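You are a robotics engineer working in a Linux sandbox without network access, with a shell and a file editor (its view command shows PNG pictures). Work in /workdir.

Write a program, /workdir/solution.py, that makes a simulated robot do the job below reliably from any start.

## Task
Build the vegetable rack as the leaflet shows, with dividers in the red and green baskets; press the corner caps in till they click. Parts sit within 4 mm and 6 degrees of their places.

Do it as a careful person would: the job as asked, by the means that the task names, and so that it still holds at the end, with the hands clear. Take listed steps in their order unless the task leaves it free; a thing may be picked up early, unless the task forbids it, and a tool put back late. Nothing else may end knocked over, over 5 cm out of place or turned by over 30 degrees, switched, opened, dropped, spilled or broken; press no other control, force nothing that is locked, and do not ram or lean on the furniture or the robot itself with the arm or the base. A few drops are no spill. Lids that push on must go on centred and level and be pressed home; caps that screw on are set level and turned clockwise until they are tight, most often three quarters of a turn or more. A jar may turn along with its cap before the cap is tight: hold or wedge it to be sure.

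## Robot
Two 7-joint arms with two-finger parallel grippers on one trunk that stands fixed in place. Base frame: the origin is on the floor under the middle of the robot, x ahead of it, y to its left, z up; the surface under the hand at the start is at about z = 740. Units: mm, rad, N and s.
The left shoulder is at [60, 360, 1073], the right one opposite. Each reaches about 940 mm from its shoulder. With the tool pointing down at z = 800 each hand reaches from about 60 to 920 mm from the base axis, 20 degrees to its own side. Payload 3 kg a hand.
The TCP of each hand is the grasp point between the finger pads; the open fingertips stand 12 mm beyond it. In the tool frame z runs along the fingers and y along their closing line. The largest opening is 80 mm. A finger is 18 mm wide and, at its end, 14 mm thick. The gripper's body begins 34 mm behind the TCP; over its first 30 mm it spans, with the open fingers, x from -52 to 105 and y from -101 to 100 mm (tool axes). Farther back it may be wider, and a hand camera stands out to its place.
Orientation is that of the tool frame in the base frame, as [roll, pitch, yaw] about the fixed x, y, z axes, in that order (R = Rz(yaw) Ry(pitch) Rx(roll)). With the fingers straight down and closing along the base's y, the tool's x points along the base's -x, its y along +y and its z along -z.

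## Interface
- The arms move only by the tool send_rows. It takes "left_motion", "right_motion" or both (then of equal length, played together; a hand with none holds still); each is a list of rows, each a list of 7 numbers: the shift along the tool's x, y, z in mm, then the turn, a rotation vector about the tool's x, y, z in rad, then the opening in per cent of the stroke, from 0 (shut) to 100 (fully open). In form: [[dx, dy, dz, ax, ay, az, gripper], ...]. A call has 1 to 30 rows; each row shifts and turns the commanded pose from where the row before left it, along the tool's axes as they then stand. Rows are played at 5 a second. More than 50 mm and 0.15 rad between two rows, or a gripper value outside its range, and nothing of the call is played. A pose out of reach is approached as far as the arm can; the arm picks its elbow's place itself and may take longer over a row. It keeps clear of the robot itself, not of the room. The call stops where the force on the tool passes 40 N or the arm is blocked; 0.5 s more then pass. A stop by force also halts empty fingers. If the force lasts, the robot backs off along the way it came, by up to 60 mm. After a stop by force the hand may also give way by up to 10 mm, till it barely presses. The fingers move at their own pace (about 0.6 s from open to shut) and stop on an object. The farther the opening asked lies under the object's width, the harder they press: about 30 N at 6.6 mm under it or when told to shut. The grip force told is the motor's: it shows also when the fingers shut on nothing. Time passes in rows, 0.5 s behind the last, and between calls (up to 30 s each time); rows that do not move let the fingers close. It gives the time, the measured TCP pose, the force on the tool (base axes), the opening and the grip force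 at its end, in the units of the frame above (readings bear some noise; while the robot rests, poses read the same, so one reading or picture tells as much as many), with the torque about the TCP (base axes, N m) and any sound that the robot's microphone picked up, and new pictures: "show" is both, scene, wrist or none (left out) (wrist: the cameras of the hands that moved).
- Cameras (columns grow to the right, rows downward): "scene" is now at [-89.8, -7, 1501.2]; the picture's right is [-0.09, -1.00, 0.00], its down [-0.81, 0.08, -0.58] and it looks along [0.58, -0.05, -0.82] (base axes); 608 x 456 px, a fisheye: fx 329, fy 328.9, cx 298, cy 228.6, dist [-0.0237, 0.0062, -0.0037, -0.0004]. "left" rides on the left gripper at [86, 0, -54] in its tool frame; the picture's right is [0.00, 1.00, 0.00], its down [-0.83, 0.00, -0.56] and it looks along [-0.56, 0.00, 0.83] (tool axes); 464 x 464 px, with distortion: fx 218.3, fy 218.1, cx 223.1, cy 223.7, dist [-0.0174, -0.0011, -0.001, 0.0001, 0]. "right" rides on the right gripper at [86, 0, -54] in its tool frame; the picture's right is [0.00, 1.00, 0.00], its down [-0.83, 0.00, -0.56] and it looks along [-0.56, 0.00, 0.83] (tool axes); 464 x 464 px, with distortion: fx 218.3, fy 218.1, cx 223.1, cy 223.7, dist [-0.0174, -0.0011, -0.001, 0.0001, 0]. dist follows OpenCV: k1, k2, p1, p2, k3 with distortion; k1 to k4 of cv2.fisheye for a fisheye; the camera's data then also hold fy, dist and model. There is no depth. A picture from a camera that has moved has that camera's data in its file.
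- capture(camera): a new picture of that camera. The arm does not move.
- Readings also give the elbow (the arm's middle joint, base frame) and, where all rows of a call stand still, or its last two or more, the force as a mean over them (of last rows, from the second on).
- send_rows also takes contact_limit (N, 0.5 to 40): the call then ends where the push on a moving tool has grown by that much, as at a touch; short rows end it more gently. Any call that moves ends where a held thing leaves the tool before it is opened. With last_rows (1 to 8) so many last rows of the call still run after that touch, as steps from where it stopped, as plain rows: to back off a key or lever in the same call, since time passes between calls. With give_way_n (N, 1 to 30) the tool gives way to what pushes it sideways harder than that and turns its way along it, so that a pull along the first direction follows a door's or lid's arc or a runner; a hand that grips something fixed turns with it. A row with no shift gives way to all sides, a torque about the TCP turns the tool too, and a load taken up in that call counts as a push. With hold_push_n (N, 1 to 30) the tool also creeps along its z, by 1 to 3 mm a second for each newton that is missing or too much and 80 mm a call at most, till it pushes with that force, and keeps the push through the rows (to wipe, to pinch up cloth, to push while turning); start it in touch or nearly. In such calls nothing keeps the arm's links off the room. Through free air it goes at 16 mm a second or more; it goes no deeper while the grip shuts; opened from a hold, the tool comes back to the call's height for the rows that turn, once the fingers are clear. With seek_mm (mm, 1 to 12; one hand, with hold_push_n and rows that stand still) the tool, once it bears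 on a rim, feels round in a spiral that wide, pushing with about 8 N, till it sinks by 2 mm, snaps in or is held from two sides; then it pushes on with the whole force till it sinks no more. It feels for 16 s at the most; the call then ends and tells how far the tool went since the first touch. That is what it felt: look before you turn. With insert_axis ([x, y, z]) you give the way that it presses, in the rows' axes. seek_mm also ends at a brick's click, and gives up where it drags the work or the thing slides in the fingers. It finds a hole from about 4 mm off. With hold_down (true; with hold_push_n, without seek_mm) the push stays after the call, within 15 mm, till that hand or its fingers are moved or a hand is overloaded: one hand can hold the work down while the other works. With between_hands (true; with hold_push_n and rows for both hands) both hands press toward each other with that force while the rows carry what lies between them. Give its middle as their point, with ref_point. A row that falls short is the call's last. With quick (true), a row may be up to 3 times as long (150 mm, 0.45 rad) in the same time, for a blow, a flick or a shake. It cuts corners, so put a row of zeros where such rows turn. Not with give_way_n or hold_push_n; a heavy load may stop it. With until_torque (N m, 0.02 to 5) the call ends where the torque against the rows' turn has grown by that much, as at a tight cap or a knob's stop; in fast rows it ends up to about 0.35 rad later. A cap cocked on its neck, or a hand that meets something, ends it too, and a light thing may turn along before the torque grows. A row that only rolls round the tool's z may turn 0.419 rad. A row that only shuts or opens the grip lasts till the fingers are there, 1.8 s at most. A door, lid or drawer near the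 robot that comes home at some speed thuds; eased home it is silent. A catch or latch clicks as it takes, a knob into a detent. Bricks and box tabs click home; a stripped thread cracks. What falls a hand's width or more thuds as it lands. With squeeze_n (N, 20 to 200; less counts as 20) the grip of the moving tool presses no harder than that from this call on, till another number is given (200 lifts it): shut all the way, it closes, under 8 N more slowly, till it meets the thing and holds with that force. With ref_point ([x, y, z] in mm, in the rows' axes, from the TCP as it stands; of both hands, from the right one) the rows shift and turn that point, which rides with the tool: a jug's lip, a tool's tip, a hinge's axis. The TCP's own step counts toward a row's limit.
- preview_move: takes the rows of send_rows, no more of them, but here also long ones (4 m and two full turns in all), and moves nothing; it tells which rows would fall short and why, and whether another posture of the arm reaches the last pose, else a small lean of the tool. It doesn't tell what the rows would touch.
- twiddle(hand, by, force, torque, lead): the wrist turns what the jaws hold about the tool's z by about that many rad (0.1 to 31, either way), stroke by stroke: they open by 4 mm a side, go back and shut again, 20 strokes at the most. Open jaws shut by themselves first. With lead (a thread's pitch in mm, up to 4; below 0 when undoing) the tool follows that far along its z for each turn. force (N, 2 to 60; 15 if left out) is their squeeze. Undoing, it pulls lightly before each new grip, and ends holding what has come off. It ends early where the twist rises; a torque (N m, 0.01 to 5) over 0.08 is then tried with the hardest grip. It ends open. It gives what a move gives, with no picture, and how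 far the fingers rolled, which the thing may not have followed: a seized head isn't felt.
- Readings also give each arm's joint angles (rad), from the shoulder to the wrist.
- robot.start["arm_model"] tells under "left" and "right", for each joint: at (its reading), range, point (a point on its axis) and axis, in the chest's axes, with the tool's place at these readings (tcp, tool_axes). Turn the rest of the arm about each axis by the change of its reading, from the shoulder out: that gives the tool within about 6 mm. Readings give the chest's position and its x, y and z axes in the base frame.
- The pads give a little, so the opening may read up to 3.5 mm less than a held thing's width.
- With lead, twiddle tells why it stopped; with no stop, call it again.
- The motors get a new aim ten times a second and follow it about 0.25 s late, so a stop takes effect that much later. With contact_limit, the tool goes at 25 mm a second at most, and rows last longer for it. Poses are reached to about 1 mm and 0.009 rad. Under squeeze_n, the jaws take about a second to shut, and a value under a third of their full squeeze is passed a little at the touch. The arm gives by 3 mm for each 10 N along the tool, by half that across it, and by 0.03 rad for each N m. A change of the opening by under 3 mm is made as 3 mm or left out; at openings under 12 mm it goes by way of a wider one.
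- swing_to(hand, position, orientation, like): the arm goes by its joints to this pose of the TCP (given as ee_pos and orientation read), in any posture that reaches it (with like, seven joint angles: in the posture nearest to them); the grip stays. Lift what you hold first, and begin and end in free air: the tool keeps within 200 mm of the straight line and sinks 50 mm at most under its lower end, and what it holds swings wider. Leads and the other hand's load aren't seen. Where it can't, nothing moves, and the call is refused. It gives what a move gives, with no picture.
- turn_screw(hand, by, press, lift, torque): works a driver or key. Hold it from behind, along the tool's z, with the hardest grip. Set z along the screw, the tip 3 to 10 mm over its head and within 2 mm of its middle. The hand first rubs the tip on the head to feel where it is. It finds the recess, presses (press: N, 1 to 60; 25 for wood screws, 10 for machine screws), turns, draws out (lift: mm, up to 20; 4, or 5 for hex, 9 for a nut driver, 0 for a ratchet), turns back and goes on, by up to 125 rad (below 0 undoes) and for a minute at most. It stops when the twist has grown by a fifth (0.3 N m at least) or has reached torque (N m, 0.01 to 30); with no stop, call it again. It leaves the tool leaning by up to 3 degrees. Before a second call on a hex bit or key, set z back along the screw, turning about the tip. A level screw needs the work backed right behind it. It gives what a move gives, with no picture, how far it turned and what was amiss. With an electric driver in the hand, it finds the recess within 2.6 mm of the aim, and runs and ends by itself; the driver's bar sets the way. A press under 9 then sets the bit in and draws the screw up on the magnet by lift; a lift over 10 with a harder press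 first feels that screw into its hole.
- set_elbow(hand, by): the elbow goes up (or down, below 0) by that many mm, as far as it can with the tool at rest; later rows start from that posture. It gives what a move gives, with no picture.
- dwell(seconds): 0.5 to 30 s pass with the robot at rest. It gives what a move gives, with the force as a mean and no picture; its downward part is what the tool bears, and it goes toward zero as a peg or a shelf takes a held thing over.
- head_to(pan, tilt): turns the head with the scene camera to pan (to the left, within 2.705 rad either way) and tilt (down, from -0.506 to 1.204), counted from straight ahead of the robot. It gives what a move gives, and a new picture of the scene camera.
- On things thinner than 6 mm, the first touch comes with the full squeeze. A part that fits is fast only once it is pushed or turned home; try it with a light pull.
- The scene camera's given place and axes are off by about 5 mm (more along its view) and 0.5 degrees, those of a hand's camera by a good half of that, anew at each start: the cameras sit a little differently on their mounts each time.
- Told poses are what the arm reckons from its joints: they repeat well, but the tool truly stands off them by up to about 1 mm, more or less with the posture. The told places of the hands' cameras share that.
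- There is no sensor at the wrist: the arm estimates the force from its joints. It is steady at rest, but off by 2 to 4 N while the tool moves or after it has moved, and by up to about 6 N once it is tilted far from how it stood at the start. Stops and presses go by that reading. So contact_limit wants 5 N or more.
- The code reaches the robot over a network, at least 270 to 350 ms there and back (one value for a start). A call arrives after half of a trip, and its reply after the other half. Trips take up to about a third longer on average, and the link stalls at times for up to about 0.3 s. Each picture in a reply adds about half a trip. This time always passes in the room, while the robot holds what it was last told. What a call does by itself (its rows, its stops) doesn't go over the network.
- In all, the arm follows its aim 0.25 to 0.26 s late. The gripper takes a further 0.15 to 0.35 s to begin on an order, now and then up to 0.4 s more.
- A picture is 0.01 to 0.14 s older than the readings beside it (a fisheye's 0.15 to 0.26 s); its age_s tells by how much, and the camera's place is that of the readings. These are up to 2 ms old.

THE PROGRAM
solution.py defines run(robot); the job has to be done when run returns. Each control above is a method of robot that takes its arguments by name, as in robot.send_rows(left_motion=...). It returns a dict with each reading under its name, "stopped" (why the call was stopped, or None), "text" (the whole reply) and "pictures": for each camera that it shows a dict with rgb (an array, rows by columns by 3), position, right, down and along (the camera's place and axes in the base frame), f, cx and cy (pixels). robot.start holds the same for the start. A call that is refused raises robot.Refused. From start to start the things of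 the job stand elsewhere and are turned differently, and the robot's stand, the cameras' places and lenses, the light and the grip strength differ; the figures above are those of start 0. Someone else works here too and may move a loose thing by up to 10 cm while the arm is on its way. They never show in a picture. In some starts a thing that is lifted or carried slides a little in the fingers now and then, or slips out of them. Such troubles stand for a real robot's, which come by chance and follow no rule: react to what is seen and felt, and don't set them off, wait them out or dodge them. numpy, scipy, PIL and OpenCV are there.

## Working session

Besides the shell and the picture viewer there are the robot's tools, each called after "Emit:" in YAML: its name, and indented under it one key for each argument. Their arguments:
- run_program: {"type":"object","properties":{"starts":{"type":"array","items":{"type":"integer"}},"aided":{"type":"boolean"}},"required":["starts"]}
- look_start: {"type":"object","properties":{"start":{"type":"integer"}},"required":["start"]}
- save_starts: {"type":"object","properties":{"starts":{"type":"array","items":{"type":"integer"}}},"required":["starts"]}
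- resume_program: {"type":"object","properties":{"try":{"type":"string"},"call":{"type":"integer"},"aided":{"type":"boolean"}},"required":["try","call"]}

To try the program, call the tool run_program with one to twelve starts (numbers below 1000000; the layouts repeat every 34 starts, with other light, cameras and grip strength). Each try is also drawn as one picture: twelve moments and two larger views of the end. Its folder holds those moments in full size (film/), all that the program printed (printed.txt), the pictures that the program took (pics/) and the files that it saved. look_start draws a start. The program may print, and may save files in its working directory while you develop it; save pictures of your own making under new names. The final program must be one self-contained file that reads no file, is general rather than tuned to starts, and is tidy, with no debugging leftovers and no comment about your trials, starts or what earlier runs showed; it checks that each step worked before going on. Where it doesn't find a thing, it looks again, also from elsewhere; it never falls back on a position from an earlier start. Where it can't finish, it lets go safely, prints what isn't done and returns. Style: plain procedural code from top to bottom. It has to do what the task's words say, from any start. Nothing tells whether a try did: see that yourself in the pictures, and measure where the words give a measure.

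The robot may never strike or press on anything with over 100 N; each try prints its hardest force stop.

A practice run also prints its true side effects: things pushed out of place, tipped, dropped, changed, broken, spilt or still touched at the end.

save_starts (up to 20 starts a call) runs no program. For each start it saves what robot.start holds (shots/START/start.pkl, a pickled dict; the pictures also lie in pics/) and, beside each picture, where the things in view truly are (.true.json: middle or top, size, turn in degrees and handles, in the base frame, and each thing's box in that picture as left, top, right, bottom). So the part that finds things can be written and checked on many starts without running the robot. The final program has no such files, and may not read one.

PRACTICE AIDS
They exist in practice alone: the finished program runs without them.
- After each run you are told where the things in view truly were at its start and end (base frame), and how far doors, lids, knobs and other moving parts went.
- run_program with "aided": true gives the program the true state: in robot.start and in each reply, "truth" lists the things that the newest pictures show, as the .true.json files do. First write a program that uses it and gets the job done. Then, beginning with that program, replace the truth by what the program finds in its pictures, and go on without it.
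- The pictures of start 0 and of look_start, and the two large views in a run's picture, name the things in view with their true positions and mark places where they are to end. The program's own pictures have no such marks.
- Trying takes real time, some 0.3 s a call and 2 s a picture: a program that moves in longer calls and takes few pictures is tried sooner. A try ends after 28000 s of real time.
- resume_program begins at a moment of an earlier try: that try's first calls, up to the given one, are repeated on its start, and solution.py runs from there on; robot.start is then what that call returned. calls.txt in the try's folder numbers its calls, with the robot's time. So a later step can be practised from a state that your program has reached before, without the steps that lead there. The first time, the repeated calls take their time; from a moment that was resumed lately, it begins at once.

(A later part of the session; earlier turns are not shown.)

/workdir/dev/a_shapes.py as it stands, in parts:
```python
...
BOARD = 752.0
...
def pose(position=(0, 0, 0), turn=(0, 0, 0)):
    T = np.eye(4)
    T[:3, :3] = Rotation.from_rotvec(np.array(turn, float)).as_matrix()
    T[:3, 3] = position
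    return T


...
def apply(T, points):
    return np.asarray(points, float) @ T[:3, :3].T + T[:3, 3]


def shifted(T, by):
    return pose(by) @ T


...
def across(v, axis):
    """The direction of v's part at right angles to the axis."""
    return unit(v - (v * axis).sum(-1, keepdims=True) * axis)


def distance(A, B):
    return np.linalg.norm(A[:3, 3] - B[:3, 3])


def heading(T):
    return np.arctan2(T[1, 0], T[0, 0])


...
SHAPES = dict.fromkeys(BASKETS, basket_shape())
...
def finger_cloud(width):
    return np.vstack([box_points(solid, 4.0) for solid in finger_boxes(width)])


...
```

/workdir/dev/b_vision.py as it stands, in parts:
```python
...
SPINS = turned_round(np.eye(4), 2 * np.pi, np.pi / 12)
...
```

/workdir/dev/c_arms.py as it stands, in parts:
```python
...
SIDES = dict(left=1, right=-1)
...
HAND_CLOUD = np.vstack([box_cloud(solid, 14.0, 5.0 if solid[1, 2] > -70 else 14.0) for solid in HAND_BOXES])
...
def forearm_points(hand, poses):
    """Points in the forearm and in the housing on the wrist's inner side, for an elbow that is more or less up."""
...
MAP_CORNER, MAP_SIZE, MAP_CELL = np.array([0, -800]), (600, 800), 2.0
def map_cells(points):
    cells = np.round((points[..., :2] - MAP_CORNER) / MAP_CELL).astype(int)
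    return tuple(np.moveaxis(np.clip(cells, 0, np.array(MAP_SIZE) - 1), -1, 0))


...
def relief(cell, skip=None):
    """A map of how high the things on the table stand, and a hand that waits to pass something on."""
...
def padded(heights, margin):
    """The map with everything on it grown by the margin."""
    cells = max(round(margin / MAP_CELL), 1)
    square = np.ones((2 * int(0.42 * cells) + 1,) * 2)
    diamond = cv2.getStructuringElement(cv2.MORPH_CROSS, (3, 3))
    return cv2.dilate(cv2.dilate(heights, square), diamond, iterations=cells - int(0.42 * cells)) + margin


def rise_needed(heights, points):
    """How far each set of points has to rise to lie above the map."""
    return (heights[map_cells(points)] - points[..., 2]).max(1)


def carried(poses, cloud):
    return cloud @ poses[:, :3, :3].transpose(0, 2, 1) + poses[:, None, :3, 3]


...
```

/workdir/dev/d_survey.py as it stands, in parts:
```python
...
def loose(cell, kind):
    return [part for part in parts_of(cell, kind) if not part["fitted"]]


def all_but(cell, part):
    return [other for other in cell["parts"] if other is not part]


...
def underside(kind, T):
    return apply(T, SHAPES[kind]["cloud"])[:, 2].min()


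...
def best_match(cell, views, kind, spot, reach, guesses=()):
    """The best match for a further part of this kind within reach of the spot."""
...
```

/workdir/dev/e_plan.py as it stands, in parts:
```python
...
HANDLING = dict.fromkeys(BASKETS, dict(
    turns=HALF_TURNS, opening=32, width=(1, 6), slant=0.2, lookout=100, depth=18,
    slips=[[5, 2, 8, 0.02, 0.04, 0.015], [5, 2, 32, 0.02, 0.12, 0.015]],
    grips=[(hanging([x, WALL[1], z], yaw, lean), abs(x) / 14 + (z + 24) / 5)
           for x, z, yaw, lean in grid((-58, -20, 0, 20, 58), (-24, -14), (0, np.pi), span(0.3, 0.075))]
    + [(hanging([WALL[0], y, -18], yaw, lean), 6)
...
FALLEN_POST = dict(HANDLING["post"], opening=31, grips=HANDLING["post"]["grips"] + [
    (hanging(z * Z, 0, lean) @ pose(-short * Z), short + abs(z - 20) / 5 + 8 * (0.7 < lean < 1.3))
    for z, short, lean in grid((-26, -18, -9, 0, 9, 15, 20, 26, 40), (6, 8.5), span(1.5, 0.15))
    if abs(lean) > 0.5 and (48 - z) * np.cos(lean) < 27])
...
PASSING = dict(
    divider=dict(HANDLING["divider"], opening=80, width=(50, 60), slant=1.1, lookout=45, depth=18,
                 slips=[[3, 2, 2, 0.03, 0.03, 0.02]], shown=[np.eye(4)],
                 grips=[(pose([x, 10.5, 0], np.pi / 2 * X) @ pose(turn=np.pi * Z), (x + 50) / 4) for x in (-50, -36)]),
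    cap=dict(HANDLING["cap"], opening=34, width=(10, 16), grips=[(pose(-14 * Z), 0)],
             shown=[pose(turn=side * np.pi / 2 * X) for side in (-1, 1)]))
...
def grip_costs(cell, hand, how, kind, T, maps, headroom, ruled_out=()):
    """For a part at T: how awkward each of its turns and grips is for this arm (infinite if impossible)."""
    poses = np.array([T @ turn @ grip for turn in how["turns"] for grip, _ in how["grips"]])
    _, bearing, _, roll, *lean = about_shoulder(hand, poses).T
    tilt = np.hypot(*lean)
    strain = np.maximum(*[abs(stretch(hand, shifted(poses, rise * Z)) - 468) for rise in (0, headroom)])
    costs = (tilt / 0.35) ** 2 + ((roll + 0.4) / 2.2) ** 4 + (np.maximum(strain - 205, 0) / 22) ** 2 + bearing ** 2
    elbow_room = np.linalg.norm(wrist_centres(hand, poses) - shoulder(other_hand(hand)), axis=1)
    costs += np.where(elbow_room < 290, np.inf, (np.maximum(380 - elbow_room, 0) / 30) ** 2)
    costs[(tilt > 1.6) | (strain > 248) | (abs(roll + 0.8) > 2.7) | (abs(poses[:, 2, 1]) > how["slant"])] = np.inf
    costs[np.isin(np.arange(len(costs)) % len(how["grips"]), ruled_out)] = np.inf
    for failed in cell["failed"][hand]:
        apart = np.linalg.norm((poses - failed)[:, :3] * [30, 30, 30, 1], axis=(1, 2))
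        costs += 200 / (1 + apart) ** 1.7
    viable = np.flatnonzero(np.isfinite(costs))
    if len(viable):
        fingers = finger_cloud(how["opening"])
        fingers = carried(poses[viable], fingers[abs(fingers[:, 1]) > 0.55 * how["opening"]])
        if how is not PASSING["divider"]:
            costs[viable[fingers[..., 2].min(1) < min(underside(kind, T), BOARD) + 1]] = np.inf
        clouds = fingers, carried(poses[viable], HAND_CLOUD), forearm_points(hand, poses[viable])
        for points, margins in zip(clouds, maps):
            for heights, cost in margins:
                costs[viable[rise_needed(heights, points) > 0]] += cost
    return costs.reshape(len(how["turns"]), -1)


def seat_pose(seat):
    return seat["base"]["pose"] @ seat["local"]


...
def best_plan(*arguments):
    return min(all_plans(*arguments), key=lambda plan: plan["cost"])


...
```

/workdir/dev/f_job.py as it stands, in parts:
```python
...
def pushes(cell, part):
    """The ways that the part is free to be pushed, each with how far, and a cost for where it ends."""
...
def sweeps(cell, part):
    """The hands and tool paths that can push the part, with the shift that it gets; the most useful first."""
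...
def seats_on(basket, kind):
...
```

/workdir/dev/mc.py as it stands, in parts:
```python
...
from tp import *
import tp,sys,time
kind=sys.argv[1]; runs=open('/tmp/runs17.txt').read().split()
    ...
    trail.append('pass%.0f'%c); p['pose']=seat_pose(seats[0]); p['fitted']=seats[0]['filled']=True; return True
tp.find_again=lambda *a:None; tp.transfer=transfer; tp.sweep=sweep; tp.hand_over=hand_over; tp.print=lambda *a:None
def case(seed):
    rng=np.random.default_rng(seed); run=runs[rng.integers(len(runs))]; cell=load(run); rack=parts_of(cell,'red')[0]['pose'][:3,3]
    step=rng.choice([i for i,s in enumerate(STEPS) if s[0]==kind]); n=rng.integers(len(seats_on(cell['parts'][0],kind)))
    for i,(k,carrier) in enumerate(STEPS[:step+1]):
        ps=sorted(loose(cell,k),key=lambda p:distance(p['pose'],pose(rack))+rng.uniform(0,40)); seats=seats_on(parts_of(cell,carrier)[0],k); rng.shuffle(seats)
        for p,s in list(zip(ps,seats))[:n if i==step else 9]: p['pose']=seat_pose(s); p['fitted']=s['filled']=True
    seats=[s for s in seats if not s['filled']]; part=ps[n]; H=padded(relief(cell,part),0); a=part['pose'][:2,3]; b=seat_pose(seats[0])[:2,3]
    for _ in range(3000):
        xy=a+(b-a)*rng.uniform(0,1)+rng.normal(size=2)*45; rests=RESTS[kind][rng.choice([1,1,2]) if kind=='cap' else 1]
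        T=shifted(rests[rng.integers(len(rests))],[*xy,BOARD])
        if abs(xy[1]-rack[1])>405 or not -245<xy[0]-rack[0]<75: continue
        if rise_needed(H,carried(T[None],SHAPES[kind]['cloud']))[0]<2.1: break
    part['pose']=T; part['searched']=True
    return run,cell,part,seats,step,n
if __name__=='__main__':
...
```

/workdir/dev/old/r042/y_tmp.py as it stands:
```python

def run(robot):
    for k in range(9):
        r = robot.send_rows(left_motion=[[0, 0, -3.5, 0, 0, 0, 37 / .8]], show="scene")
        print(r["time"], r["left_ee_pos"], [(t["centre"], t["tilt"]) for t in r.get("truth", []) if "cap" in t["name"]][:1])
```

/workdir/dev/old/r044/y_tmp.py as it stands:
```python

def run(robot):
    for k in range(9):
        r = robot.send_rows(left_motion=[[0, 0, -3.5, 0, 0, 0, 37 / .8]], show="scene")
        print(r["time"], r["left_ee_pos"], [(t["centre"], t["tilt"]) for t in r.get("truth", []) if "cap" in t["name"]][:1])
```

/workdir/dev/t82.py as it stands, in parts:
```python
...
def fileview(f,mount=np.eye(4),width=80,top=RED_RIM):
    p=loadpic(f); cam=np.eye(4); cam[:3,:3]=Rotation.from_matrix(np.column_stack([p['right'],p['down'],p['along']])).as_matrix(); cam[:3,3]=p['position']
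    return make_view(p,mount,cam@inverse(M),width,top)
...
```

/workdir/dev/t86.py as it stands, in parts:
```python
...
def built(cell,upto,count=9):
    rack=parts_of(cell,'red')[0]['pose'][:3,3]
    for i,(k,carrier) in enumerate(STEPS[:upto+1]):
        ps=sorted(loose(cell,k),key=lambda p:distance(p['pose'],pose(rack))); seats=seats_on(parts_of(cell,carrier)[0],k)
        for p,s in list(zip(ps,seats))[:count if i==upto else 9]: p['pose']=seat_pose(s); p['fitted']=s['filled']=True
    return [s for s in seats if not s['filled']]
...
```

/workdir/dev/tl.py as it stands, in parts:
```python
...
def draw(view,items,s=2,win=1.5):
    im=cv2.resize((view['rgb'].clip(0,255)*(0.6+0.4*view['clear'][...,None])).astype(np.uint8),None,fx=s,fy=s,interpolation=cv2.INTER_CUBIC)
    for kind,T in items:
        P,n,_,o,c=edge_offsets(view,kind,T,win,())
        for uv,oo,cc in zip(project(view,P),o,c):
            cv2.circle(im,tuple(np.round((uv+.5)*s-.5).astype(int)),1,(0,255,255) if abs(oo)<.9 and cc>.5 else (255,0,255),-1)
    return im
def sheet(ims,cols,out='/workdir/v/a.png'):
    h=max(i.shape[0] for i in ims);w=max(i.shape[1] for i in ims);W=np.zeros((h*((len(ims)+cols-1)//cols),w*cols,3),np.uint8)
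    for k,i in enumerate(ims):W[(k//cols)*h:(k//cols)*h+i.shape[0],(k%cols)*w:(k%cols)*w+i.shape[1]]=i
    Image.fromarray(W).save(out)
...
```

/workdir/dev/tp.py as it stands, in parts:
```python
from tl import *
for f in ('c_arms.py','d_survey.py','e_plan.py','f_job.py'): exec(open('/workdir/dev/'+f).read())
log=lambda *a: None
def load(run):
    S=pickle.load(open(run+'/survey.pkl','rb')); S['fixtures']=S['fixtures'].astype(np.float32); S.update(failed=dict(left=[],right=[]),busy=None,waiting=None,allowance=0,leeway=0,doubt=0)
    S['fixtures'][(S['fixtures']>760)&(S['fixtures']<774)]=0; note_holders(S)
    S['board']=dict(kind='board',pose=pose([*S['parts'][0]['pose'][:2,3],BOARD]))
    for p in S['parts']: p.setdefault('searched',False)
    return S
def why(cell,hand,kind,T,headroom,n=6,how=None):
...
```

```bash
cd /workdir/dev && cat d_survey.py && ls /tmp/runs17.txt /tmp/s442.pkl; (timeout 200 python3 mc.py post 1 2 3 2>&1 | tail -20)
```

```text
# ---------------------------------------------------------------- knowing where the parts are

SURE = 0.55
LIKELY = 0.4
CLEAR_MATCH = dict(dict.fromkeys(BASKETS, 0.58), divider=0.7, post=0.63, cap=0.68)


def parts_of(cell, kind):
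    return [part for part in cell["parts"] if part["kind"] == kind]


def loose(cell, kind):
    return [part for part in parts_of(cell, kind) if not part["fitted"]]


def all_but(cell, part):
    return [other for other in cell["parts"] if other is not part]


def screens(cell, part=None):
    """What may hide a part from view: the other parts and the board's edge."""
    return all_but(cell, part) + [cell["board"]]


def underside(kind, T):
    return apply(T, SHAPES[kind]["cloud"])[:, 2].min()


def around(centre, reach):
    return centre[0] - reach, centre[0] + reach, centre[1] - reach, centre[1] + reach


def is_propped(cell, kind, T):
    """Whether a part at T would touch another part or a holder."""
    heights = relief(dict(cell, fixtures=cell["fixtures"] * (cell["fixtures"] < HOLDER_TOP + 3)))
    return rise_needed(padded(heights, 5), carried(T[None], SHAPES[kind]["cloud"]))[0] > 0


def by_board(cell, T):
    """Whether T lies over the board or right next to it, where the table is sure to be."""
    low, high = SHAPES["board"]["boxes"][0, :, :2] + cell["board"]["pose"][:2, 3]
    return bool(np.all((low - 25 < T[:2, 3]) & (T[:2, 3] < high + 25)))


def plausible(cell, views, kind, T):
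    """Whether a further part could lie at T: on the table or against something on it, neither sunk nor afloat."""
    in_backdrop = cell["fixtures"][map_cells(T[:3, 3])] > TABLE + 100
    if in_backdrop or not is_new(cell, kind, T) or kind in BASKETS and T[2, 2] < 0:
        return False
    if underside(kind, T) > BOARD + 4:
        return is_propped(cell, kind, T)
    rim = np.array([[*T[:2, 3], TABLE] + (SHAPES[kind]["radius"] + 12) * spin[:3, 0] for spin in SPINS])
    wood = np.concatenate([sample(layers(view, "wood")[1], project(view, rim))[unhidden(view, rim, cell["parts"])]
                           for view in views])
    return underside(kind, T) > TABLE - 4 and np.maximum(wood, by_board(cell, T)).sum() > 0.3 * len(wood) + 2


def is_new(cell, kind, T):
    return all(distance(T, part["pose"]) > 15 for part in parts_of(cell, kind))


def missing(cell, kind):
    return KIT[kind] - len(parts_of(cell, kind))


def find(cell, views, kind, area, levels):
    """Add the parts of this kind that the views clearly show upright. Returns spots worth a closer look."""
    leads = []
    for T, quality in detect(views, kind, area, levels, screens(cell), missing(cell, kind) + 1, cell["doubt"]):
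        log("FIND", kind, round(quality, 2), T[:3, 3], T[2, 2].round(2), plausible(cell, views, kind, T))
        if missing(cell, kind) and quality > LIKELY and plausible(cell, views, kind, T):
            if quality > CLEAR_MATCH[kind] and T[2, 2] > 0.98:
                cell["parts"].append(dict(kind=kind, pose=T, fitted=False, searched=False))
            else:
                leads.append(T[:3, 3])
    return leads


def views_round(cell, centre, height=170):
    """Pictures of a spot from three sides, each from where the hand can come lowest."""
    hand = "left" if centre[1] > 0 else "right"
    bearing, maps, views = np.arctan2(*(centre - shoulder(hand))[1::-1]), obstacles(cell), []
    for side in (-1.0, 0.0, 1.0):
        poses = np.array([pose(centre, (bearing + side + yaw) * Z) @ hanging([-back, 0, height])
                          for back, yaw in grid((45, 100), (0, -0.3, 0.3))])
        rises = np.maximum(rise_to_clear(maps, hand, poses), 0) // 25
        views.append(look_from(cell, hand, poses[rises.argmin()], centre))
    return views


def best_match(cell, views, kind, spot, reach, guesses=()):
    """The best match for a further part of this kind within reach of the spot."""
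    top, others = max(rims(cell)), screens(cell)
    levels = {BOARD} if kind in BASKETS else {TABLE, BOARD, min(rims(cell)) - BASKET_FLOOR, top - BASKET_FLOOR,
                                              dict(divider=HOLDER_TOP, post=top - 18, cap=top - 12)[kind]}
    rest = [blanked(view, parts_of(cell, kind)) for view in views]
    matches = detect(rest, kind, around(spot, reach), list(levels), others, 2, cell["doubt"])
    matches += [settle(rest, kind, T, 4, others) for T in guesses if T[2, 2] > 0.98]
    tumbled = marked_down(detect_tumbled(rest, kind, around(spot, reach), top + 130, others, guesses), cell["doubt"])
    matches += [(T, quality - 0.1 * (not is_propped(cell, kind, T))) for T, quality in tumbled]
    log("NOTE search", kind, spot, [(round(q, 2), M[:3, 3], M[2, 2].round(2), plausible(cell, views, kind, M)) for M, q in sorted(matches, key=quality_of)[::-1][:3]])
    return max([(None, 0)] + [match for match in matches if plausible(cell, views, kind, match[0])], key=quality_of)


def search(cell, kind, leads):
    """Find a missing part, looking first round the leads and then all over the table.

    A cap that doesn't turn up is left until the other caps are in, when the board is emptier.
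    """
    x, y = parts_of(cell, "red")[0]["pose"][:2, 3]
    spots = sorted(grid((x - 190, x + 20), (y + 290, y, y - 290)),
                   key=lambda spot: np.linalg.norm(spot - [*leads, (x, y)][0][:2]))
    heights, best = padded(relief(cell), 15), (None, 0.5)
    for spot in [*leads, *spots]:
        spot = np.array([*spot[:2], np.clip(heights[map_cells(spot)] - 70, BOARD, max(rims(cell)))])
        T, quality = best_match(cell, views_round(cell, spot), kind, spot, 165)
        if quality > 0.45 and (kind == "cap" or np.linalg.norm(T[:3, 3] - 20 * Z - spot) > 50):
            views = views_round(cell, T[:3, 3] - 20 * Z, 110 if kind == "cap" else 170)
            closer = best_match(cell, views, kind, T[:3, 3], 50, [T])
            T, quality = max(closer, (T, (quality + closer[1]) / 2 - 0.03), key=quality_of)
        best = max(best, (T, quality), key=quality_of)
        if quality > CLEAR_MATCH[kind]:
            break
    if best[0] is not None:
        log("NOTE found", kind, round(best[1], 2), best[0][:3, 3], best[0][2, 2].round(2), check(kind, best[0]))
        cell["parts"].append(dict(kind=kind, pose=best[0], fitted=False, searched=True))
    elif kind != "cap" or not loose(cell, kind):
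        raise Failure(f"a {NAMES[kind]} can't be found")


def shift_rack(cell, basket, T):
    """Note that this basket of the rack, and so all of the rack, stands at T."""
    turn = (heading(T) - heading(basket["pose"]) + np.pi / 2) % np.pi - np.pi / 2
    change = pose([*T[:2, 3], 0], turn * Z) @ pose(-basket["pose"][:3, 3] * [1, 1, 0])
    for part in cell["parts"]:
        if part["fitted"]:
            part["pose"] = change @ part["pose"]


def find_rack(cell):
    """Look again where the rack stands, by its top basket."""
    top = max((part for part in cell["parts"] if part["fitted"] and part["kind"] in BASKETS),
              key=lambda part: part["pose"][2, 3])
    centre, kind = top["pose"][:3, 3], top["kind"]
    views, others = views_round(cell, centre - 30 * Z), all_but(cell, top)
    matches = [settle(views, kind, top["pose"], 6, others)]
    if matches[0][1] < CLEAR_MATCH[kind] + 0.1:
        matches += detect(views, kind, around(centre, 130), [centre[2] - RESTS[kind][0][0][2, 3]], others, 1)
    T, quality = max(matches, key=quality_of)
    log("NOTE rack", round(quality, 2), T[:3, 3] - centre, check(kind, T))
    if quality < LIKELY:
        raise Failure("the rack doesn't stand as it should")
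    shift_rack(cell, top, T)


def find_baskets(cell):
    """Rough places of the baskets, from the head's camera."""
    for pan, tilt in ((0.0, 0.9), (0.15, 0.75), (-0.15, 1.05)):
        cell["reading"] = cell["robot"].head_to(pan=pan, tilt=tilt)
        scene = make_view(cell["reading"]["pictures"]["scene"])
        matches = [detect([scene], kind, (300, 950, -600, 600), [BOARD], (), 1) for kind in BASKETS]
        if matches[0]:
            cell["fixtures"] = backdrop(scene, matches[0][0][0][:3, 3])
            return [dict(kind=kind, pose=T, fitted=kind == "red", searched=False)
                    for kind, match in zip(BASKETS, matches) for T, _ in match]
    raise Failure("the red basket can't be found")


def refitted(view, match, guesses):
    """The red basket's best match in the view; its lattice lets a fit from a poor guess settle a hole or two off."""
    return max([match, *(fit([view], "red", T, [15, 15, 6, 0.015, 0.015, 0.04]) for T in guesses)], key=quality_of)


def calibrate_hand(cell, hand, red):
    """Look at the red basket from three sides to learn how this hand's camera sits. Returns the views."""
    side, views, matches = SIDES[hand], [], []
    for offset, yaw in (([-70, 50 * side, 210], 0), ([0, 0, 80], 0), ([0, 15 * side, 95], -side * np.pi / 2)):
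        centre = red["pose"][:3, 3]
        view = look_from(cell, hand, hanging(centre + offset, yaw), centre)
        match = refitted(view, (None, -1), [red["pose"]])
        if match[1] < 0.8:
            match = refitted(view, match, [T for T, _ in detect([view], "red", around(centre, 130), [BOARD], (), 2)])
        log("CAL", hand, round(match[1], 2), match[0][:3, 3])
        if match[1] < LIKELY:
            raise Hitch("the red basket isn't where it seemed to be")
        red["pose"] = match[0]
        views.append(view)
        matches.append(match)
    fits = [refitted(view, match, [T for T, quality in matches if quality > match[1] + 0.05])[0]
            for view, match in zip(views, matches)]
    mount, T = calibrate(views, fits)
    views = [dict(view, camera=view["camera"] @ mount) for view in views]
    agreement = min(refine([view], "red", T, [0.3] * 3 + [0.002] * 3, (), np.eye(3))[1] for view in views)
    log("CAL agree", hand, round(agreement, 2), mount[:3, 3], turn_of(mount) * 1000)
    if agreement < SURE:
        raise Hitch("the pictures of the red basket don't agree")
    cell["mounts"][hand], red["pose"] = cell["mounts"][hand] @ mount, T
    return views


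def note_holders(cell):
    """Map the holders: one under each standing post and divider, and a cap's ring beyond each outer post."""
    middle = parts_of(cell, "red")[0]["pose"][1, 3]
    holders = [dict(part) for part in parts_of(cell, "post") + parts_of(cell, "divider")
               if abs(part["pose"][2, 2]) > 0.98]
    for x, y in [holder["pose"][:2, 3] for holder in holders if abs(holder["pose"][1, 3] - middle) > 180]:
        holders.append(dict(kind="cap", pose=pose([x, y + np.sign(y - middle) * CAP_RING_OFFSET, BOARD + 12])))
    for holder in holders:
        holder["pose"] = pose(holder["pose"][:3, 3], heading(holder["pose"]) * Z)
        add_to_map(cell["fixtures"], apply(holder["pose"], HOLDERS[holder["kind"]]))
    cell["holders"] = holders


def survey(cell):
    """Find the kit's parts and their holders. As nothing has been handled yet, fallen parts are doubted."""
    for hand in SIDES:
        park(cell, hand)
    cell["parts"], cell["doubt"] = find_baskets(cell), 0.15
    red, views = cell["parts"][0], []
    for hand, side in SIDES.items():
        views += calibrate_hand(cell, hand, red)
        for back, out, up, lean in ((200, 130, 210, 0.3), (200, 330, 210, 0.3), (110, 300, 230, 0.1)):
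            spot = red["pose"][:3, 3] + [-back, out * side, up]
            views.append(look_from(cell, hand, hanging(spot, 0, lean), spot - 270 * Z))
    x, y = red["pose"][:2, 3]
    areas = dict.fromkeys(list(KIT)[1:], (200, x + 150, y - 480, y + 480))
    areas.update({basket["kind"]: around(basket["pose"][:3, 3], 30) for basket in cell["parts"][1:]})
    cell["parts"], cell["board"] = [red], dict(kind="board", pose=pose([x, y, BOARD]))
    leads = {kind: find(cell, views, kind, area, [BOARD, TABLE] if kind == "cap" else [BOARD])
             for kind, area in areas.items()}
    for kind, spots in leads.items():
        for _ in range(missing(cell, kind)):
            search(cell, kind, [spot for spot in spots if is_new(cell, kind, pose(spot))])
    note_holders(cell)
    cell["doubt"] = 0
/tmp/runs17.txt
/tmp/s442.pkl
Traceback (most recent call last):
  File "<string>", line 208, in persist
  File "<string>", line 448, in fit_one
tp.Hitch: the post needs a new grip

During handling of the above exception, another exception occurred:

Traceback (most recent call last):
  File "/workdir/dev/mc.py", line 42, in <module>
    persist(fit_one,cell,kind,seats,False); seats=[s for s in seats if not s['filled']]
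    ~~~~~~~^^^^^^^^^^^^^^^^^^^^^^^^^^^^^^^
  File "<string>", line 212, in persist
  File "<string>", line 273, in unwind
KeyError: 'reading'
```

```bash
cd /workdir/dev && sed -i 's/^tp.find_again=lambda \*a:None;/tp.unwind=lambda *a:None; tp.find_again=lambda *a:None;/' mc.py && cat t82.py && cat y_tmp.py && cat mk.sh && sed -n 95,150p /workdir/runs/052_start443/calls.txt | cut -c1-220
```

```text
from tp import *
import tp,sys
tp.log=lambda *a: print(re.sub(r'np\.float64|array|[()]| +',' ',' '.join(map(str,a)))[:200]); tp.check=lambda *a:''
M=np.eye(4); M[:3,:3]=Rotation.from_matrix(np.column_stack([[0,1,0],[-.83,0,-.56],[-.56,0,.83]])).as_matrix(); M[:3,3]=[86,0,-54]
def fileview(f,mount=np.eye(4),width=80,top=RED_RIM):
    p=loadpic(f); cam=np.eye(4); cam[:3,:3]=Rotation.from_matrix(np.column_stack([p['right'],p['down'],p['along']])).as_matrix(); cam[:3,3]=p['position']
    return make_view(p,mount,cam@inverse(M),width,top)
class Done(Exception): pass
def replay(run):
    fs=[f[:-5] for f in sorted(glob.glob(run+'/pics/*.json'))[3:]]; it=iter(fs); seen=[]
    class R:
        def head_to(s,**k): return dict(pictures=dict(scene=loadpic(next(it))))
    def lf(cell,hand,T,target):
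        f=next(it); assert hand in f,(hand,f); v=fileview(f,cell['mounts'][hand]); seen.append(v); return v
    def srch(cell,kind,leads): print('SEARCH',kind,leads); 
    tp.look_from=lf; tp.park=lambda *a:None; tp.search=srch
    cell=dict(robot=R(),parts=[],holders=[],clicks=0,busy=None,waiting=None,allowance=0,leeway=0,doubt=0,fixtures=np.full(MAP_SIZE,1020,np.float32),opening=dict.fromkeys(SIDES,80),mounts=dict.fromkeys(SIDES,np.eye(4)),failed={h:[] for h in SIDES})
    survey(cell)
    for h in SIDES: print(h,cell['mounts'][h][:3,3],turn_of(cell['mounts'][h])*1000)
    return cell,seen
if __name__=='__main__':
    for run in sys.argv[1:]: print(run); replay(run)


def run(robot):
    S = _pickle.load(open("/workdir/runs/043_start370/survey.pkl", "rb"))
    cell = dict(S, robot=robot, reading=robot.start, clicks=0, busy=None, waiting=None, allowance=0, leeway=0, doubt=0, fixtures=S["fixtures"].astype(np.float32),
                opening=dict.fromkeys(SIDES, 80), failed={hand: [] for hand in SIDES})
    persist(park, cell, "right")
    print(cell["reading"]["right_joint angles"], cell["reading"]["right_ee_pos"])
#!/bin/bash
cd /workdir/dev; cat "$@" > ../solution.py; python3 -m py_compile ../solution.py && echo built
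95 266.7 s capture
96 272.1 s send_rows
97 272.4 s capture
98 275.2 s send_rows
99 275.6 s capture
100 278.2 s send_rows
101 278.6 s capture
102 290.5 s send_rows
103 290.8 s capture
104 293.9 s send_rows
105 294.2 s capture
106 296.9 s send_rows
107 297.2 s capture
108 324.6 s preview_move
109 324.9 s preview_move
110 328.2 s send_rows
111 328.5 s capture
112 332.0 s send_rows
113 333.5 s send_rows
114 337.3 s send_rows
115 337.7 s capture
116 339.7 s send_rows
117 342.5 s send_rows
118 343.9 s send_rows
119 345.2 s send_rows
120 345.5 s capture
121 369.5 s preview_move
122 369.8 s preview_move
123 373.4 s send_rows
124 373.7 s capture
125 377.2 s send_rows
126 378.7 s send_rows
127 382.3 s send_rows
128 382.6 s capture
129 384.6 s send_rows
130 387.5 s send_rows
131 388.9 s send_rows
132 390.2 s send_rows
133 390.5 s capture
134 413.6 s preview_move
135 413.9 s preview_move
136 417.4 s send_rows
137 417.7 s capture
138 421.2 s send_rows
139 423.1 s send_rows
140 426.6 s send_rows
141 426.9 s capture
142 428.9 s send_rows
143 432.0 s send_rows
144 433.4 s send_rows
145 434.7 s send_rows
146 435.0 s capture
147 457.9 s preview_move
148 458.2 s preview_move
149 461.4 s send_rows
150 461.8 s capture
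```

```bash
cd /workdir/dev && sed -n 55,96p /workdir/runs/052_start443/calls.txt | awk '{printf "%s %s %s | ", $1,$2,$4}'; echo; cat /workdir/runs/052_start443/printed.txt | head; cat > t87.py <<'E'
from t86 import *
def state443():
    run='/workdir/runs/052_start443'; cell=load(run)
    for p in cell['parts']: print(p['kind'],p['pose'][:3,3].round(),round(heading(p['pose']),2))
    seats=built(cell,1,0)
    return cell,seats
if __name__=='__main__':
    cell,seats=state443()
    V=[fileview(f'/workdir/runs/052_start443/pics/{n}',cell['mounts']['left'],80,810) for n in sorted(os.path.basename(f)[:-5] for f in glob.glob('/workdir/runs/052_start443/pics/1[0][3-7]_*.json'))]
    print(len(V))
    sheet([draw(v,[],2) for v in V],3)
E
python3 t87.py; ls /workdir/runs/052_start443/pics | grep png | sed -n 10,45p | tr '\n' ' '; grep -n "def sheet" -A8 tl.py
```

```text
55 171.1 send_rows | 56 171.4 capture | 57 174.0 send_rows | 58 174.4 capture | 59 181.9 send_rows | 60 188.4 send_rows | 61 188.7 capture | 62 191.4 send_rows | 63 191.7 capture | 64 194.3 send_rows | 65 194.7 capture | 66 205.2 send_rows | 67 205.6 preview_move | 68 205.9 preview_move | 69 212.6 send_rows | 70 212.9 capture | 71 216.7 send_rows | 72 218.2 send_rows | 73 220.8 send_rows | 74 221.1 capture | 75 223.0 send_rows | 76 227.3 send_rows | 77 228.7 send_rows | 78 230.0 send_rows | 79 233.4 send_rows | 80 233.8 capture | 81 244.9 preview_move | 82 245.2 preview_move | 83 247.9 send_rows | 84 248.2 capture | 85 251.5 send_rows | 86 253.2 send_rows | 87 255.4 send_rows | 88 257.0 send_rows | 89 258.3 send_rows | 90 260.4 send_rows | 91 260.7 capture | 92 263.4 send_rows | 93 263.7 capture | 94 266.4 send_rows | 95 266.7 capture | 96 272.1 send_rows | 
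Trying again, as the left arm stopped: stopped in row 10 (left hand): the held thing left the tool; the commanded pose is now the measured one.
Trying again, as the left arm stopped: stopped in row 7 (left hand): the held thing left the tool; the commanded pose is now the measured one.
Trying again, as the post needs a new grip.
Trying again, as the post needs a new grip.
Trying again, as the post needs a new grip.
Stopped, as no grip gets a post to its place. Not done: posts on the yellow basket, green basket on the yellow basket, dividers on the green basket, caps on the green basket.
red [621.  18. 810.] 1.57
yellow [621. 294. 802.] 1.57
green [ 691. -299.  802.] 0.6
divider [450.  -6. 780.] -0.0
divider [450.  44. 780.] -0.01
divider [450. -56. 780.] -0.0
divider [450.  94. 780.] -0.01
post [ 415. -197.  800.] 0.0
post [416. 234. 800.] 0.0
post [486. 169. 800.] 0.0
post [486. 234. 800.] 0.0
post [ 485. -197.  800.] 0.0
post [416. 169. 800.] -0.0
post [ 485. -132.  800.] -0.0
post [ 416. -132.  800.] 0.0
cap [486. 373. 764.] -0.0
cap [ 465. -343.  764.] 0.0
cap [353. 234. 752.] 0.0
cap [409. -91. 764.] 0.0
1
020_left.png 025_right.png 028_right.png 031_right.png 034_right.png 036_right.png 038_right.png 046_left.png 051_left.png 058_left.png 063_left.png 071_left.png 074_left.png 076_left.png 080_right.png 082_right.png 085_right.png 091_left.png 096_left.png 103_left.png 108_left.png 116_left.png 118_left.png 120_left.png 123_left.png 125_left.png 127_left.png 130_left.png 132_left.png 134_left.png 139_left.png 143_left.png 149_left.png 154_left.png 158_left.png 164_left.png 39:def sheet(ims,cols,out='/workdir/v/a.png'):
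40-    h=max(i.shape[0] for i in ims);w=max(i.shape[1] for i in ims);W=np.zeros((h*((len(ims)+cols-1)//cols),w*cols,3),np.uint8)
41-    for k,i in enumerate(ims):W[(k//cols)*h:(k//cols)*h+i.shape[0],(k%cols)*w:(k%cols)*w+i.shape[1]]=i
42-    Image.fromarray(W).save(out)
43-def alltruth(R,n=11):
44-    T={}
45-    for r in R[:n]:
46-        for t in r['truth'] or []: T[(t['name'],tuple(t['centre']))]=t
47-    return list(T.values())
```

```bash
cd /workdir/dev && cat > t87.py <<'E'
from t86 import *
def state443():
    run='/workdir/runs/052_start443'; cell=load(run)
    for p,s in zip([p for p in loose(cell,'divider') if -20<p['pose'][1,3]<60],seats_on(cell['parts'][0],'divider')): p['pose']=seat_pose(s); p['fitted']=True
    seats=seats_on(cell['parts'][0],'post')
    part=min(loose(cell,'post'),key=lambda p:distance(p['pose'],pose([486,169,800]))); cell['parts']=all_but(cell,part)
    V=[fileview(f'{run}/pics/{n}_left',cell['mounts']['left'],80,810) for n in (130,132,134)]
    T,q=best_match(cell,V,'post',np.array([538,81,763.]),50)
    part.update(pose=T,searched=True); cell['parts'].append(part)
    return cell,part,seats,V,q
if __name__=='__main__':
    cell,part,seats,V,q=state443(); T=part['pose']; print(q,T[:3,3],T[:3,2])
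    pickle.dump((cell,seats),open('/tmp/s443.pkl','wb'))
    for spin,l,c in pushes(cell,part): print(spin[:3,0].round(2),l,round(c,1))
    for hand,path,shift in itertools.islice(sweeps(cell,part),12):
        print(hand,shift.round(),'tip',apply(path[0],12*Z).round(1),'axis',path[0][:3,2],'y',path[0][:3,1])
    for h in SIDES: why(cell,h,'post',T,55,how=FALLEN_POST)
    sheet([draw(v,[('post',T)],2)[100:800,100:800] for v in V],3)
E
python3 t87.py
```

```text
0.8906291516757798 [537.97  80.06 762.99] [ 0.01  1.   -0.  ]
[-0.26  0.97  0.  ] 30 17.1
[-0.26 -0.97  0.  ] 30 18.9
[-0. -1.  0.] 80 20.0
left True turn 12 grip 121 roll -1.07 lean [-0.06 -0.03] strain/floor/fing/hand/arm [-229.5   -5.9   50.1    5.9  -70.5]
left True turn 12 grip 205 roll -1.11 lean [-0.06 -0.03] strain/floor/fing/hand/arm [-218.5   -5.9   51.1    5.   -70.6]
left True turn 12 grip 97 roll -1.06 lean [-0.06 -0.03] strain/floor/fing/hand/arm [-232.2   -5.9   50.9    5.9  -72. ]
left True turn 12 grip 77 roll -1.05 lean [-0.06 -0.04] strain/floor/fing/hand/arm [-236.5   -5.9   51.1    5.9  -71.9]
left True turn 12 grip 149 roll -1.08 lean [-0.06 -0.03] strain/floor/fing/hand/arm [-227.2   -5.9   51.1    5.9  -70.5]
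left True turn 12 grip 177 roll -1.09 lean [-0.06 -0.03] strain/floor/fing/hand/arm [-224.5   -5.9   51.1    5.9  -70.5]
right True turn 24 grip 49 roll -0.80 lean [ 0.05 -0.05] strain/floor/fing/hand/arm [-139.6   -5.9   50.1    5.9  -94.3]
right True turn 0 grip 110 roll -0.80 lean [-0.05  0.05] strain/floor/fing/hand/arm [-122.2   -5.9   50.1    5.9  -75. ]
right True turn 0 grip 192 roll -0.78 lean [-0.05  0.05] strain/floor/fing/hand/arm [-104.6   -5.9   51.1    5.   -75.2]
right True turn 24 grip 37 roll -0.79 lean [ 0.05 -0.05] strain/floor/fing/hand/arm [-134.2   -5.9   50.4    5.9  -76.2]
right True turn 0 grip 88 roll -0.81 lean [-0.05  0.05] strain/floor/fing/hand/arm [-126.4   -5.9   50.9    5.9  -74.9]
right True turn 0 grip 70 roll -0.82 lean [-0.05  0.05] strain/floor/fing/hand/arm [-132.6   -5.9   51.1    5.9 -114.9]
```

View /workdir/v/a.png

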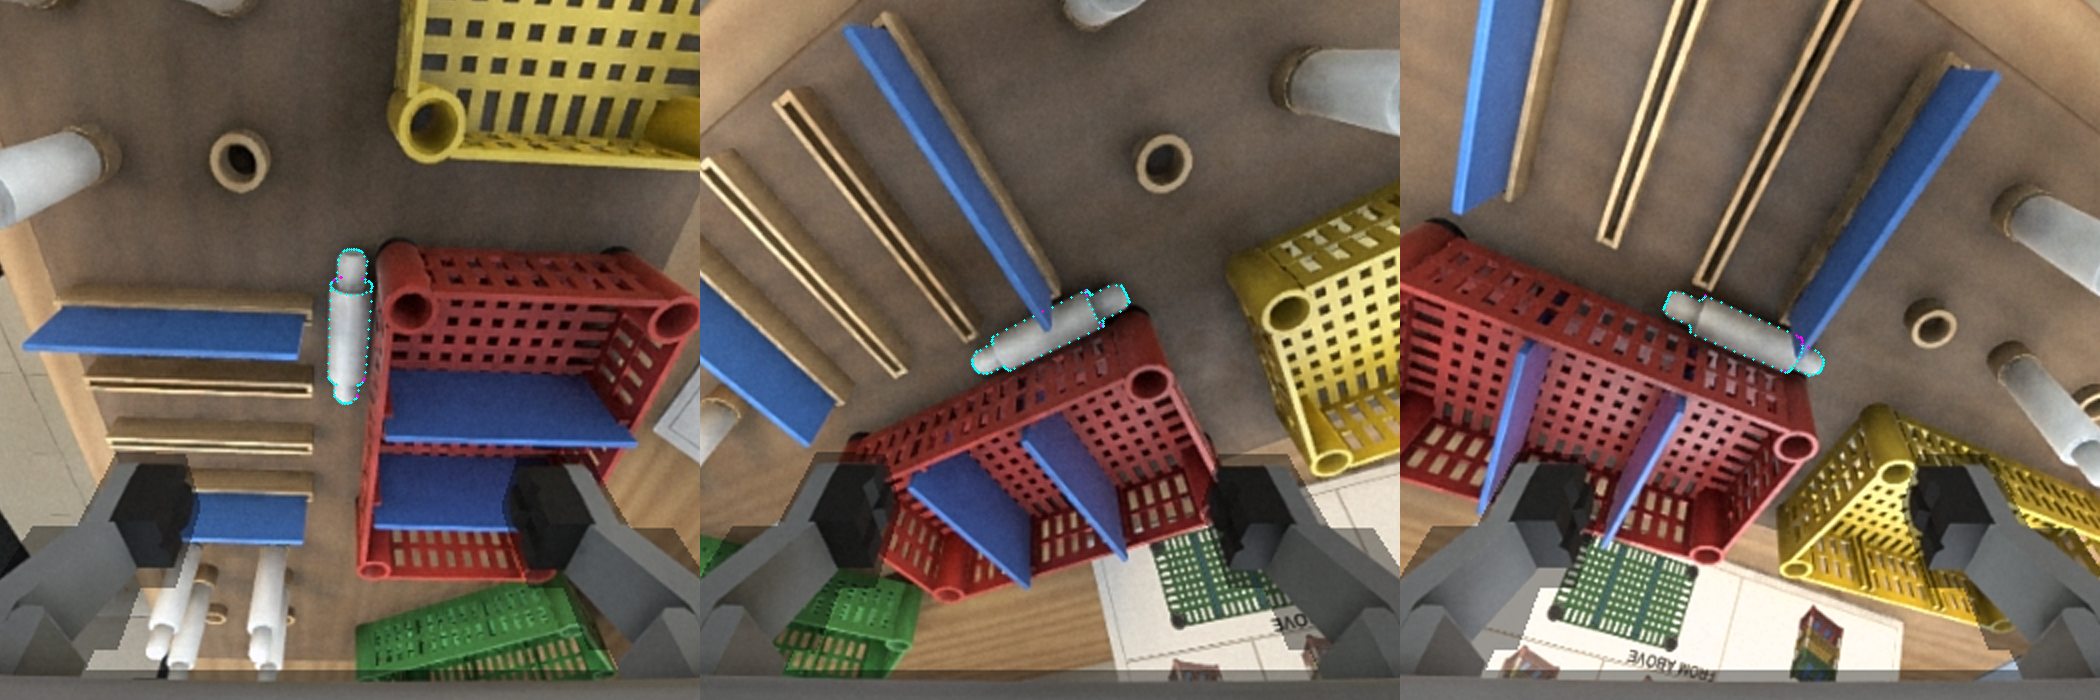

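```bash
cd /workdir/dev && mkdir -p old/r053pre && cp [a-f]_*.py old/r053pre/ && python3 - <<'E'
s=open('mc.py').read()
s=s.replace("""    part['pose']=T; part['searched']=True
""","""    if os.environ.get('TRAP'):
        d=SPINS[rng.integers(len(SPINS))][:3,0]
        if kind=='post' and rng.random()<.7:
            T0=shifted(pose(turn=np.pi/2*[X,Y][rng.integers(2)]),T[:3,3])
            if rise_needed(H,carried(T0[None],SHAPES[kind]['cloud']))[0]<2.1: T=T0
        if kind=='post': d=across(d,T[:3,2])
        for _ in range(120):
            U=shifted(T,d); xy=U[:2,3]
            if abs(xy[1]-rack[1])>405 or not -245<xy[0]-rack[0]<75 or rise_needed(H0,carried(U[None],SHAPES[kind]['cloud']))[0]>2.1: break
            T=U
    part['pose']=T; part['searched']=True
""").replace("H=padded(relief(cell,part),0);","H0=relief(cell,part); H=padded(H0,0);").replace("import tp,sys,time","import tp,sys,time,os")
open('mc.py','w').write(s)
E
(TRAP=1 timeout 550 python3 mc.py post $(seq 1 30) > /tmp/mcp0.txt 2>&1 &) ; TRAP=1 timeout 550 python3 mc.py cap $(seq 1 40) > /tmp/mcc0.txt 2>&1; sleep 5; cat /tmp/mcp0.txt /tmp/mcc0.txt
```

```text
1 ok L16 step 3 3 [-115.  104.] 144 odstand7 pseat33 14s
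2 ok L28 step 1 0 [ -19. -161.] 108 pseat21 7s
3 skipped L27 step 1 0 [-129.   98.] 168 opseat7 opseat6 opseat6 opseat6 30s
4 ok L24 step 3 3 [ 36. 279.] 156 pseat26 12s
5 ok L22 step 3 0 [-113.  148.] 90 pseat65 5s
6 ok L15 step 3 2 [-102.  190.] 72 pseat25 7s
7 FAIL L32 step 3 2 [-149.    7.] 0 sweep30 opseat6 126s
8 ok L24 step 1 0 [-140.  124.] 150 opseat6 opseat6 pseat35 14s
9 ok L14 step 3 3 [-176. -254.] 102 pseat24 14s
10 ok L26 step 3 1 [-79. 142.] -90 pseat26 6s
11 skipped L4 step 1 3 [-171.  125.] 0 opseat7 4s
12 ok L20 step 1 3 [  65. -147.] 144 pseat37 5s
13 ok L30 step 3 3 [-128. -240.] 174 pseat25 11s
14 ok L5 step 3 2 [ 14. 171.] -90 pseat22 9s
15 ok L31 step 3 2 [-181. -140.] -90 pseat24 10s
16 FAIL L18 step 3 3 [-116. -134.] 138 sweep20 sweep50 175s
1 ok L16 step 6 2 [-210.  240.] 112 cseat24 7s
2 ok L28 step 6 1 [-227. -203.] 180 cseat28 8s
3 ok L27 step 6 0 [-228.  209.] -135 cseat8 12s
4 ok L24 step 6 3 [-143.  269.] 180 cseat12 9s
5 ok L22 step 6 3 [-125. -371.] 22 cseat18 7s
6 ok L15 step 6 2 [   4. -288.] -90 cseat9 11s
7 ok L32 step 6 2 [-128. -268.] -23 cseat16 7s
8 ok L24 step 6 1 [-141. -174.] -68 cseat10 12s
9 ok L14 step 6 3 [-245.  213.] -90 sweep60 cseat8 34s
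10 ok L26 step 6 3 [-245. -336.] 90 cseat22 7s
11 ok L4 step 6 0 [ -26. -318.] 45 cseat5 cseat8 23s
12 FAIL L20 step 6 1 [-81. 121.] -23 cseat29 ocseat5 208s
13 ok L30 step 6 3 [ 68. 267.] 180 cseat9 9s
14 ok L5 step 6 3 [-128. -192.] 112 cseat17 9s
15 ok L31 step 6 2 [-209. -126.] 0 sweep40 cseat50 30s
16 ok L18 step 6 2 [-108.  148.] -113 sweep80 clay15 cseat9 49s
```

```bash
cd /workdir/dev && cat > t88.py <<'E'
from tp import *
import cProfile,pstats,time
cell,seats=pickle.load(open('/tmp/s442.pkl','rb')); part=loose(cell,'cap')[0]
print(len(HAND_CLOUD),len(finger_cloud(0)),len(SPINS))
cProfile.run('r=list(itertools.islice(sweeps(cell,part),3)); p=best_plan(cell,[part],seats,no_liking,HANDLING["cap"])','/tmp/prof'); pstats.Stats('/tmp/prof').sort_stats('cumtime').print_stats(14)
E
python3 t88.py | cut -c1-150
```

```text
2788 860 24
Sun Dec 27 22:22:42 2026    /tmp/prof

         151161 function calls (151139 primitive calls) in 6.015 seconds

   Ordered by: cumulative time
   List reduced from 182 to 14 due to restriction <14>

   ncalls  tottime  percall  cumtime  percall filename:lineno(function)
        1    0.000    0.000    6.015    6.015 {built-in method builtins.exec}
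        1    0.001    0.001    6.015    6.015 <string>:1(<module>)
        1    0.022    0.022    5.900    5.900 <string>:342(sweeps)
       48    0.105    0.002    5.740    0.120 <string>:68(grip_costs)
      610    1.170    0.002    4.889    0.008 <string>:131(rise_needed)
      713    2.000    0.003    3.666    0.005 <string>:83(map_cells)
      807    0.001    0.000    1.221    0.002 {method 'clip' of 'numpy.ndarray' objects}
       12    0.001    0.000    0.582    0.049 <string>:327(pushes)
      218    0.572    0.003    0.573    0.003 <string>:136(carried)
       11    0.000    0.000    0.546    0.050 <string>:322(pick_cost)
    69/47    0.000    0.000    0.546    0.012 {built-in method builtins.min}
```

```bash
cd /workdir/dev && python3 - <<'E'
def sub(f,a,b):
    s=open(f).read(); assert s.count(a)==1,(f,a,s.count(a)); open(f,'w').write(s.replace(a,b))
sub('c_arms.py','''    cells = np.round((points[..., :2] - MAP_CORNER) / MAP_CELL).astype(int)
    return tuple(np.moveaxis(np.clip(cells, 0, np.array(MAP_SIZE) - 1), -1, 0))
''','''    return tuple(np.clip(np.round((points[..., k] - MAP_CORNER[k]) / MAP_CELL), 0, MAP_SIZE[k] - 1).astype(int)
                 for k in (0, 1))
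''')
sub('c_arms.py','''    return cloud @ poses[:, :3, :3].transpose(0, 2, 1) + poses[:, None, :3, 3]
''','''    return (poses[:, :3] @ np.vstack([cloud.T, np.ones(len(cloud))])).transpose(0, 2, 1)
''')
sub('e_plan.py','''    viable = np.flatnonzero(np.isfinite(costs))
    if len(viable):
        fingers = finger_cloud(how["opening"])
        fingers = carried(poses[viable], fingers[abs(fingers[:, 1]) > 0.55 * how["opening"]])
        if how is not PASSING["divider"]:
            costs[viable[fingers[..., 2].min(1) < min(underside(kind, T), BOARD) + 1]] = np.inf
        clouds = fingers, carried(poses[viable], HAND_CLOUD), forearm_points(hand, poses[viable])
        for points, margins in zip(clouds, maps):
            for heights, cost in margins:
                costs[viable[rise_needed(heights, points) > 0]] += cost
''','''    fingers = finger_cloud(how["opening"])
    fingers = fingers[abs(fingers[:, 1]) > 0.55 * how["opening"]]
    for cloud, margins in zip((fingers, HAND_CLOUD, None), maps):
        viable = np.flatnonzero(np.isfinite(costs))
        points = forearm_points(hand, poses[viable]) if cloud is None else carried(poses[viable], cloud)
        cells, levels = map_cells(points), points[..., 2]
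        if cloud is fingers and how is not PASSING["divider"]:
            costs[viable[levels.min(1) < min(underside(kind, T), BOARD) + 1]] = np.inf
        for heights, cost in margins:
            costs[viable[(heights[cells] > levels).any(1)]] += cost
''')
E
python3 t88.py | cut -c1-150
```

```text
2788 860 24
Sun Dec 27 22:22:59 2026    /tmp/prof

         141416 function calls (141394 primitive calls) in 0.902 seconds

   Ordered by: cumulative time
   List reduced from 187 to 14 due to restriction <14>

   ncalls  tottime  percall  cumtime  percall filename:lineno(function)
        1    0.000    0.000    0.902    0.902 {built-in method builtins.exec}
        1    0.002    0.002    0.902    0.902 <string>:1(<module>)
        1    0.016    0.016    0.815    0.815 <string>:342(sweeps)
       48    0.307    0.006    0.675    0.014 <string>:68(grip_costs)
       12    0.001    0.000    0.240    0.020 <string>:327(pushes)
       11    0.000    0.000    0.204    0.019 <string>:322(pick_cost)
    71/49    0.000    0.000    0.204    0.004 {built-in method builtins.min}
       33    0.000    0.000    0.204    0.006 <string>:324(<genexpr>)
       48    0.086    0.002    0.106    0.002 <string>:46(about_shoulder)
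      397    0.001    0.000    0.100    0.000 <string>:83(map_cells)
       42    0.003    0.000    0.099    0.002 <string>:123(padded)
        4    0.001    0.000    0.099    0.025 <string>:60(clearances)
     1191    0.039    0.000    0.099    0.000 <string>:84(<genexpr>)
       84    0.096    0.001    0.096    0.001 {dilate}
```

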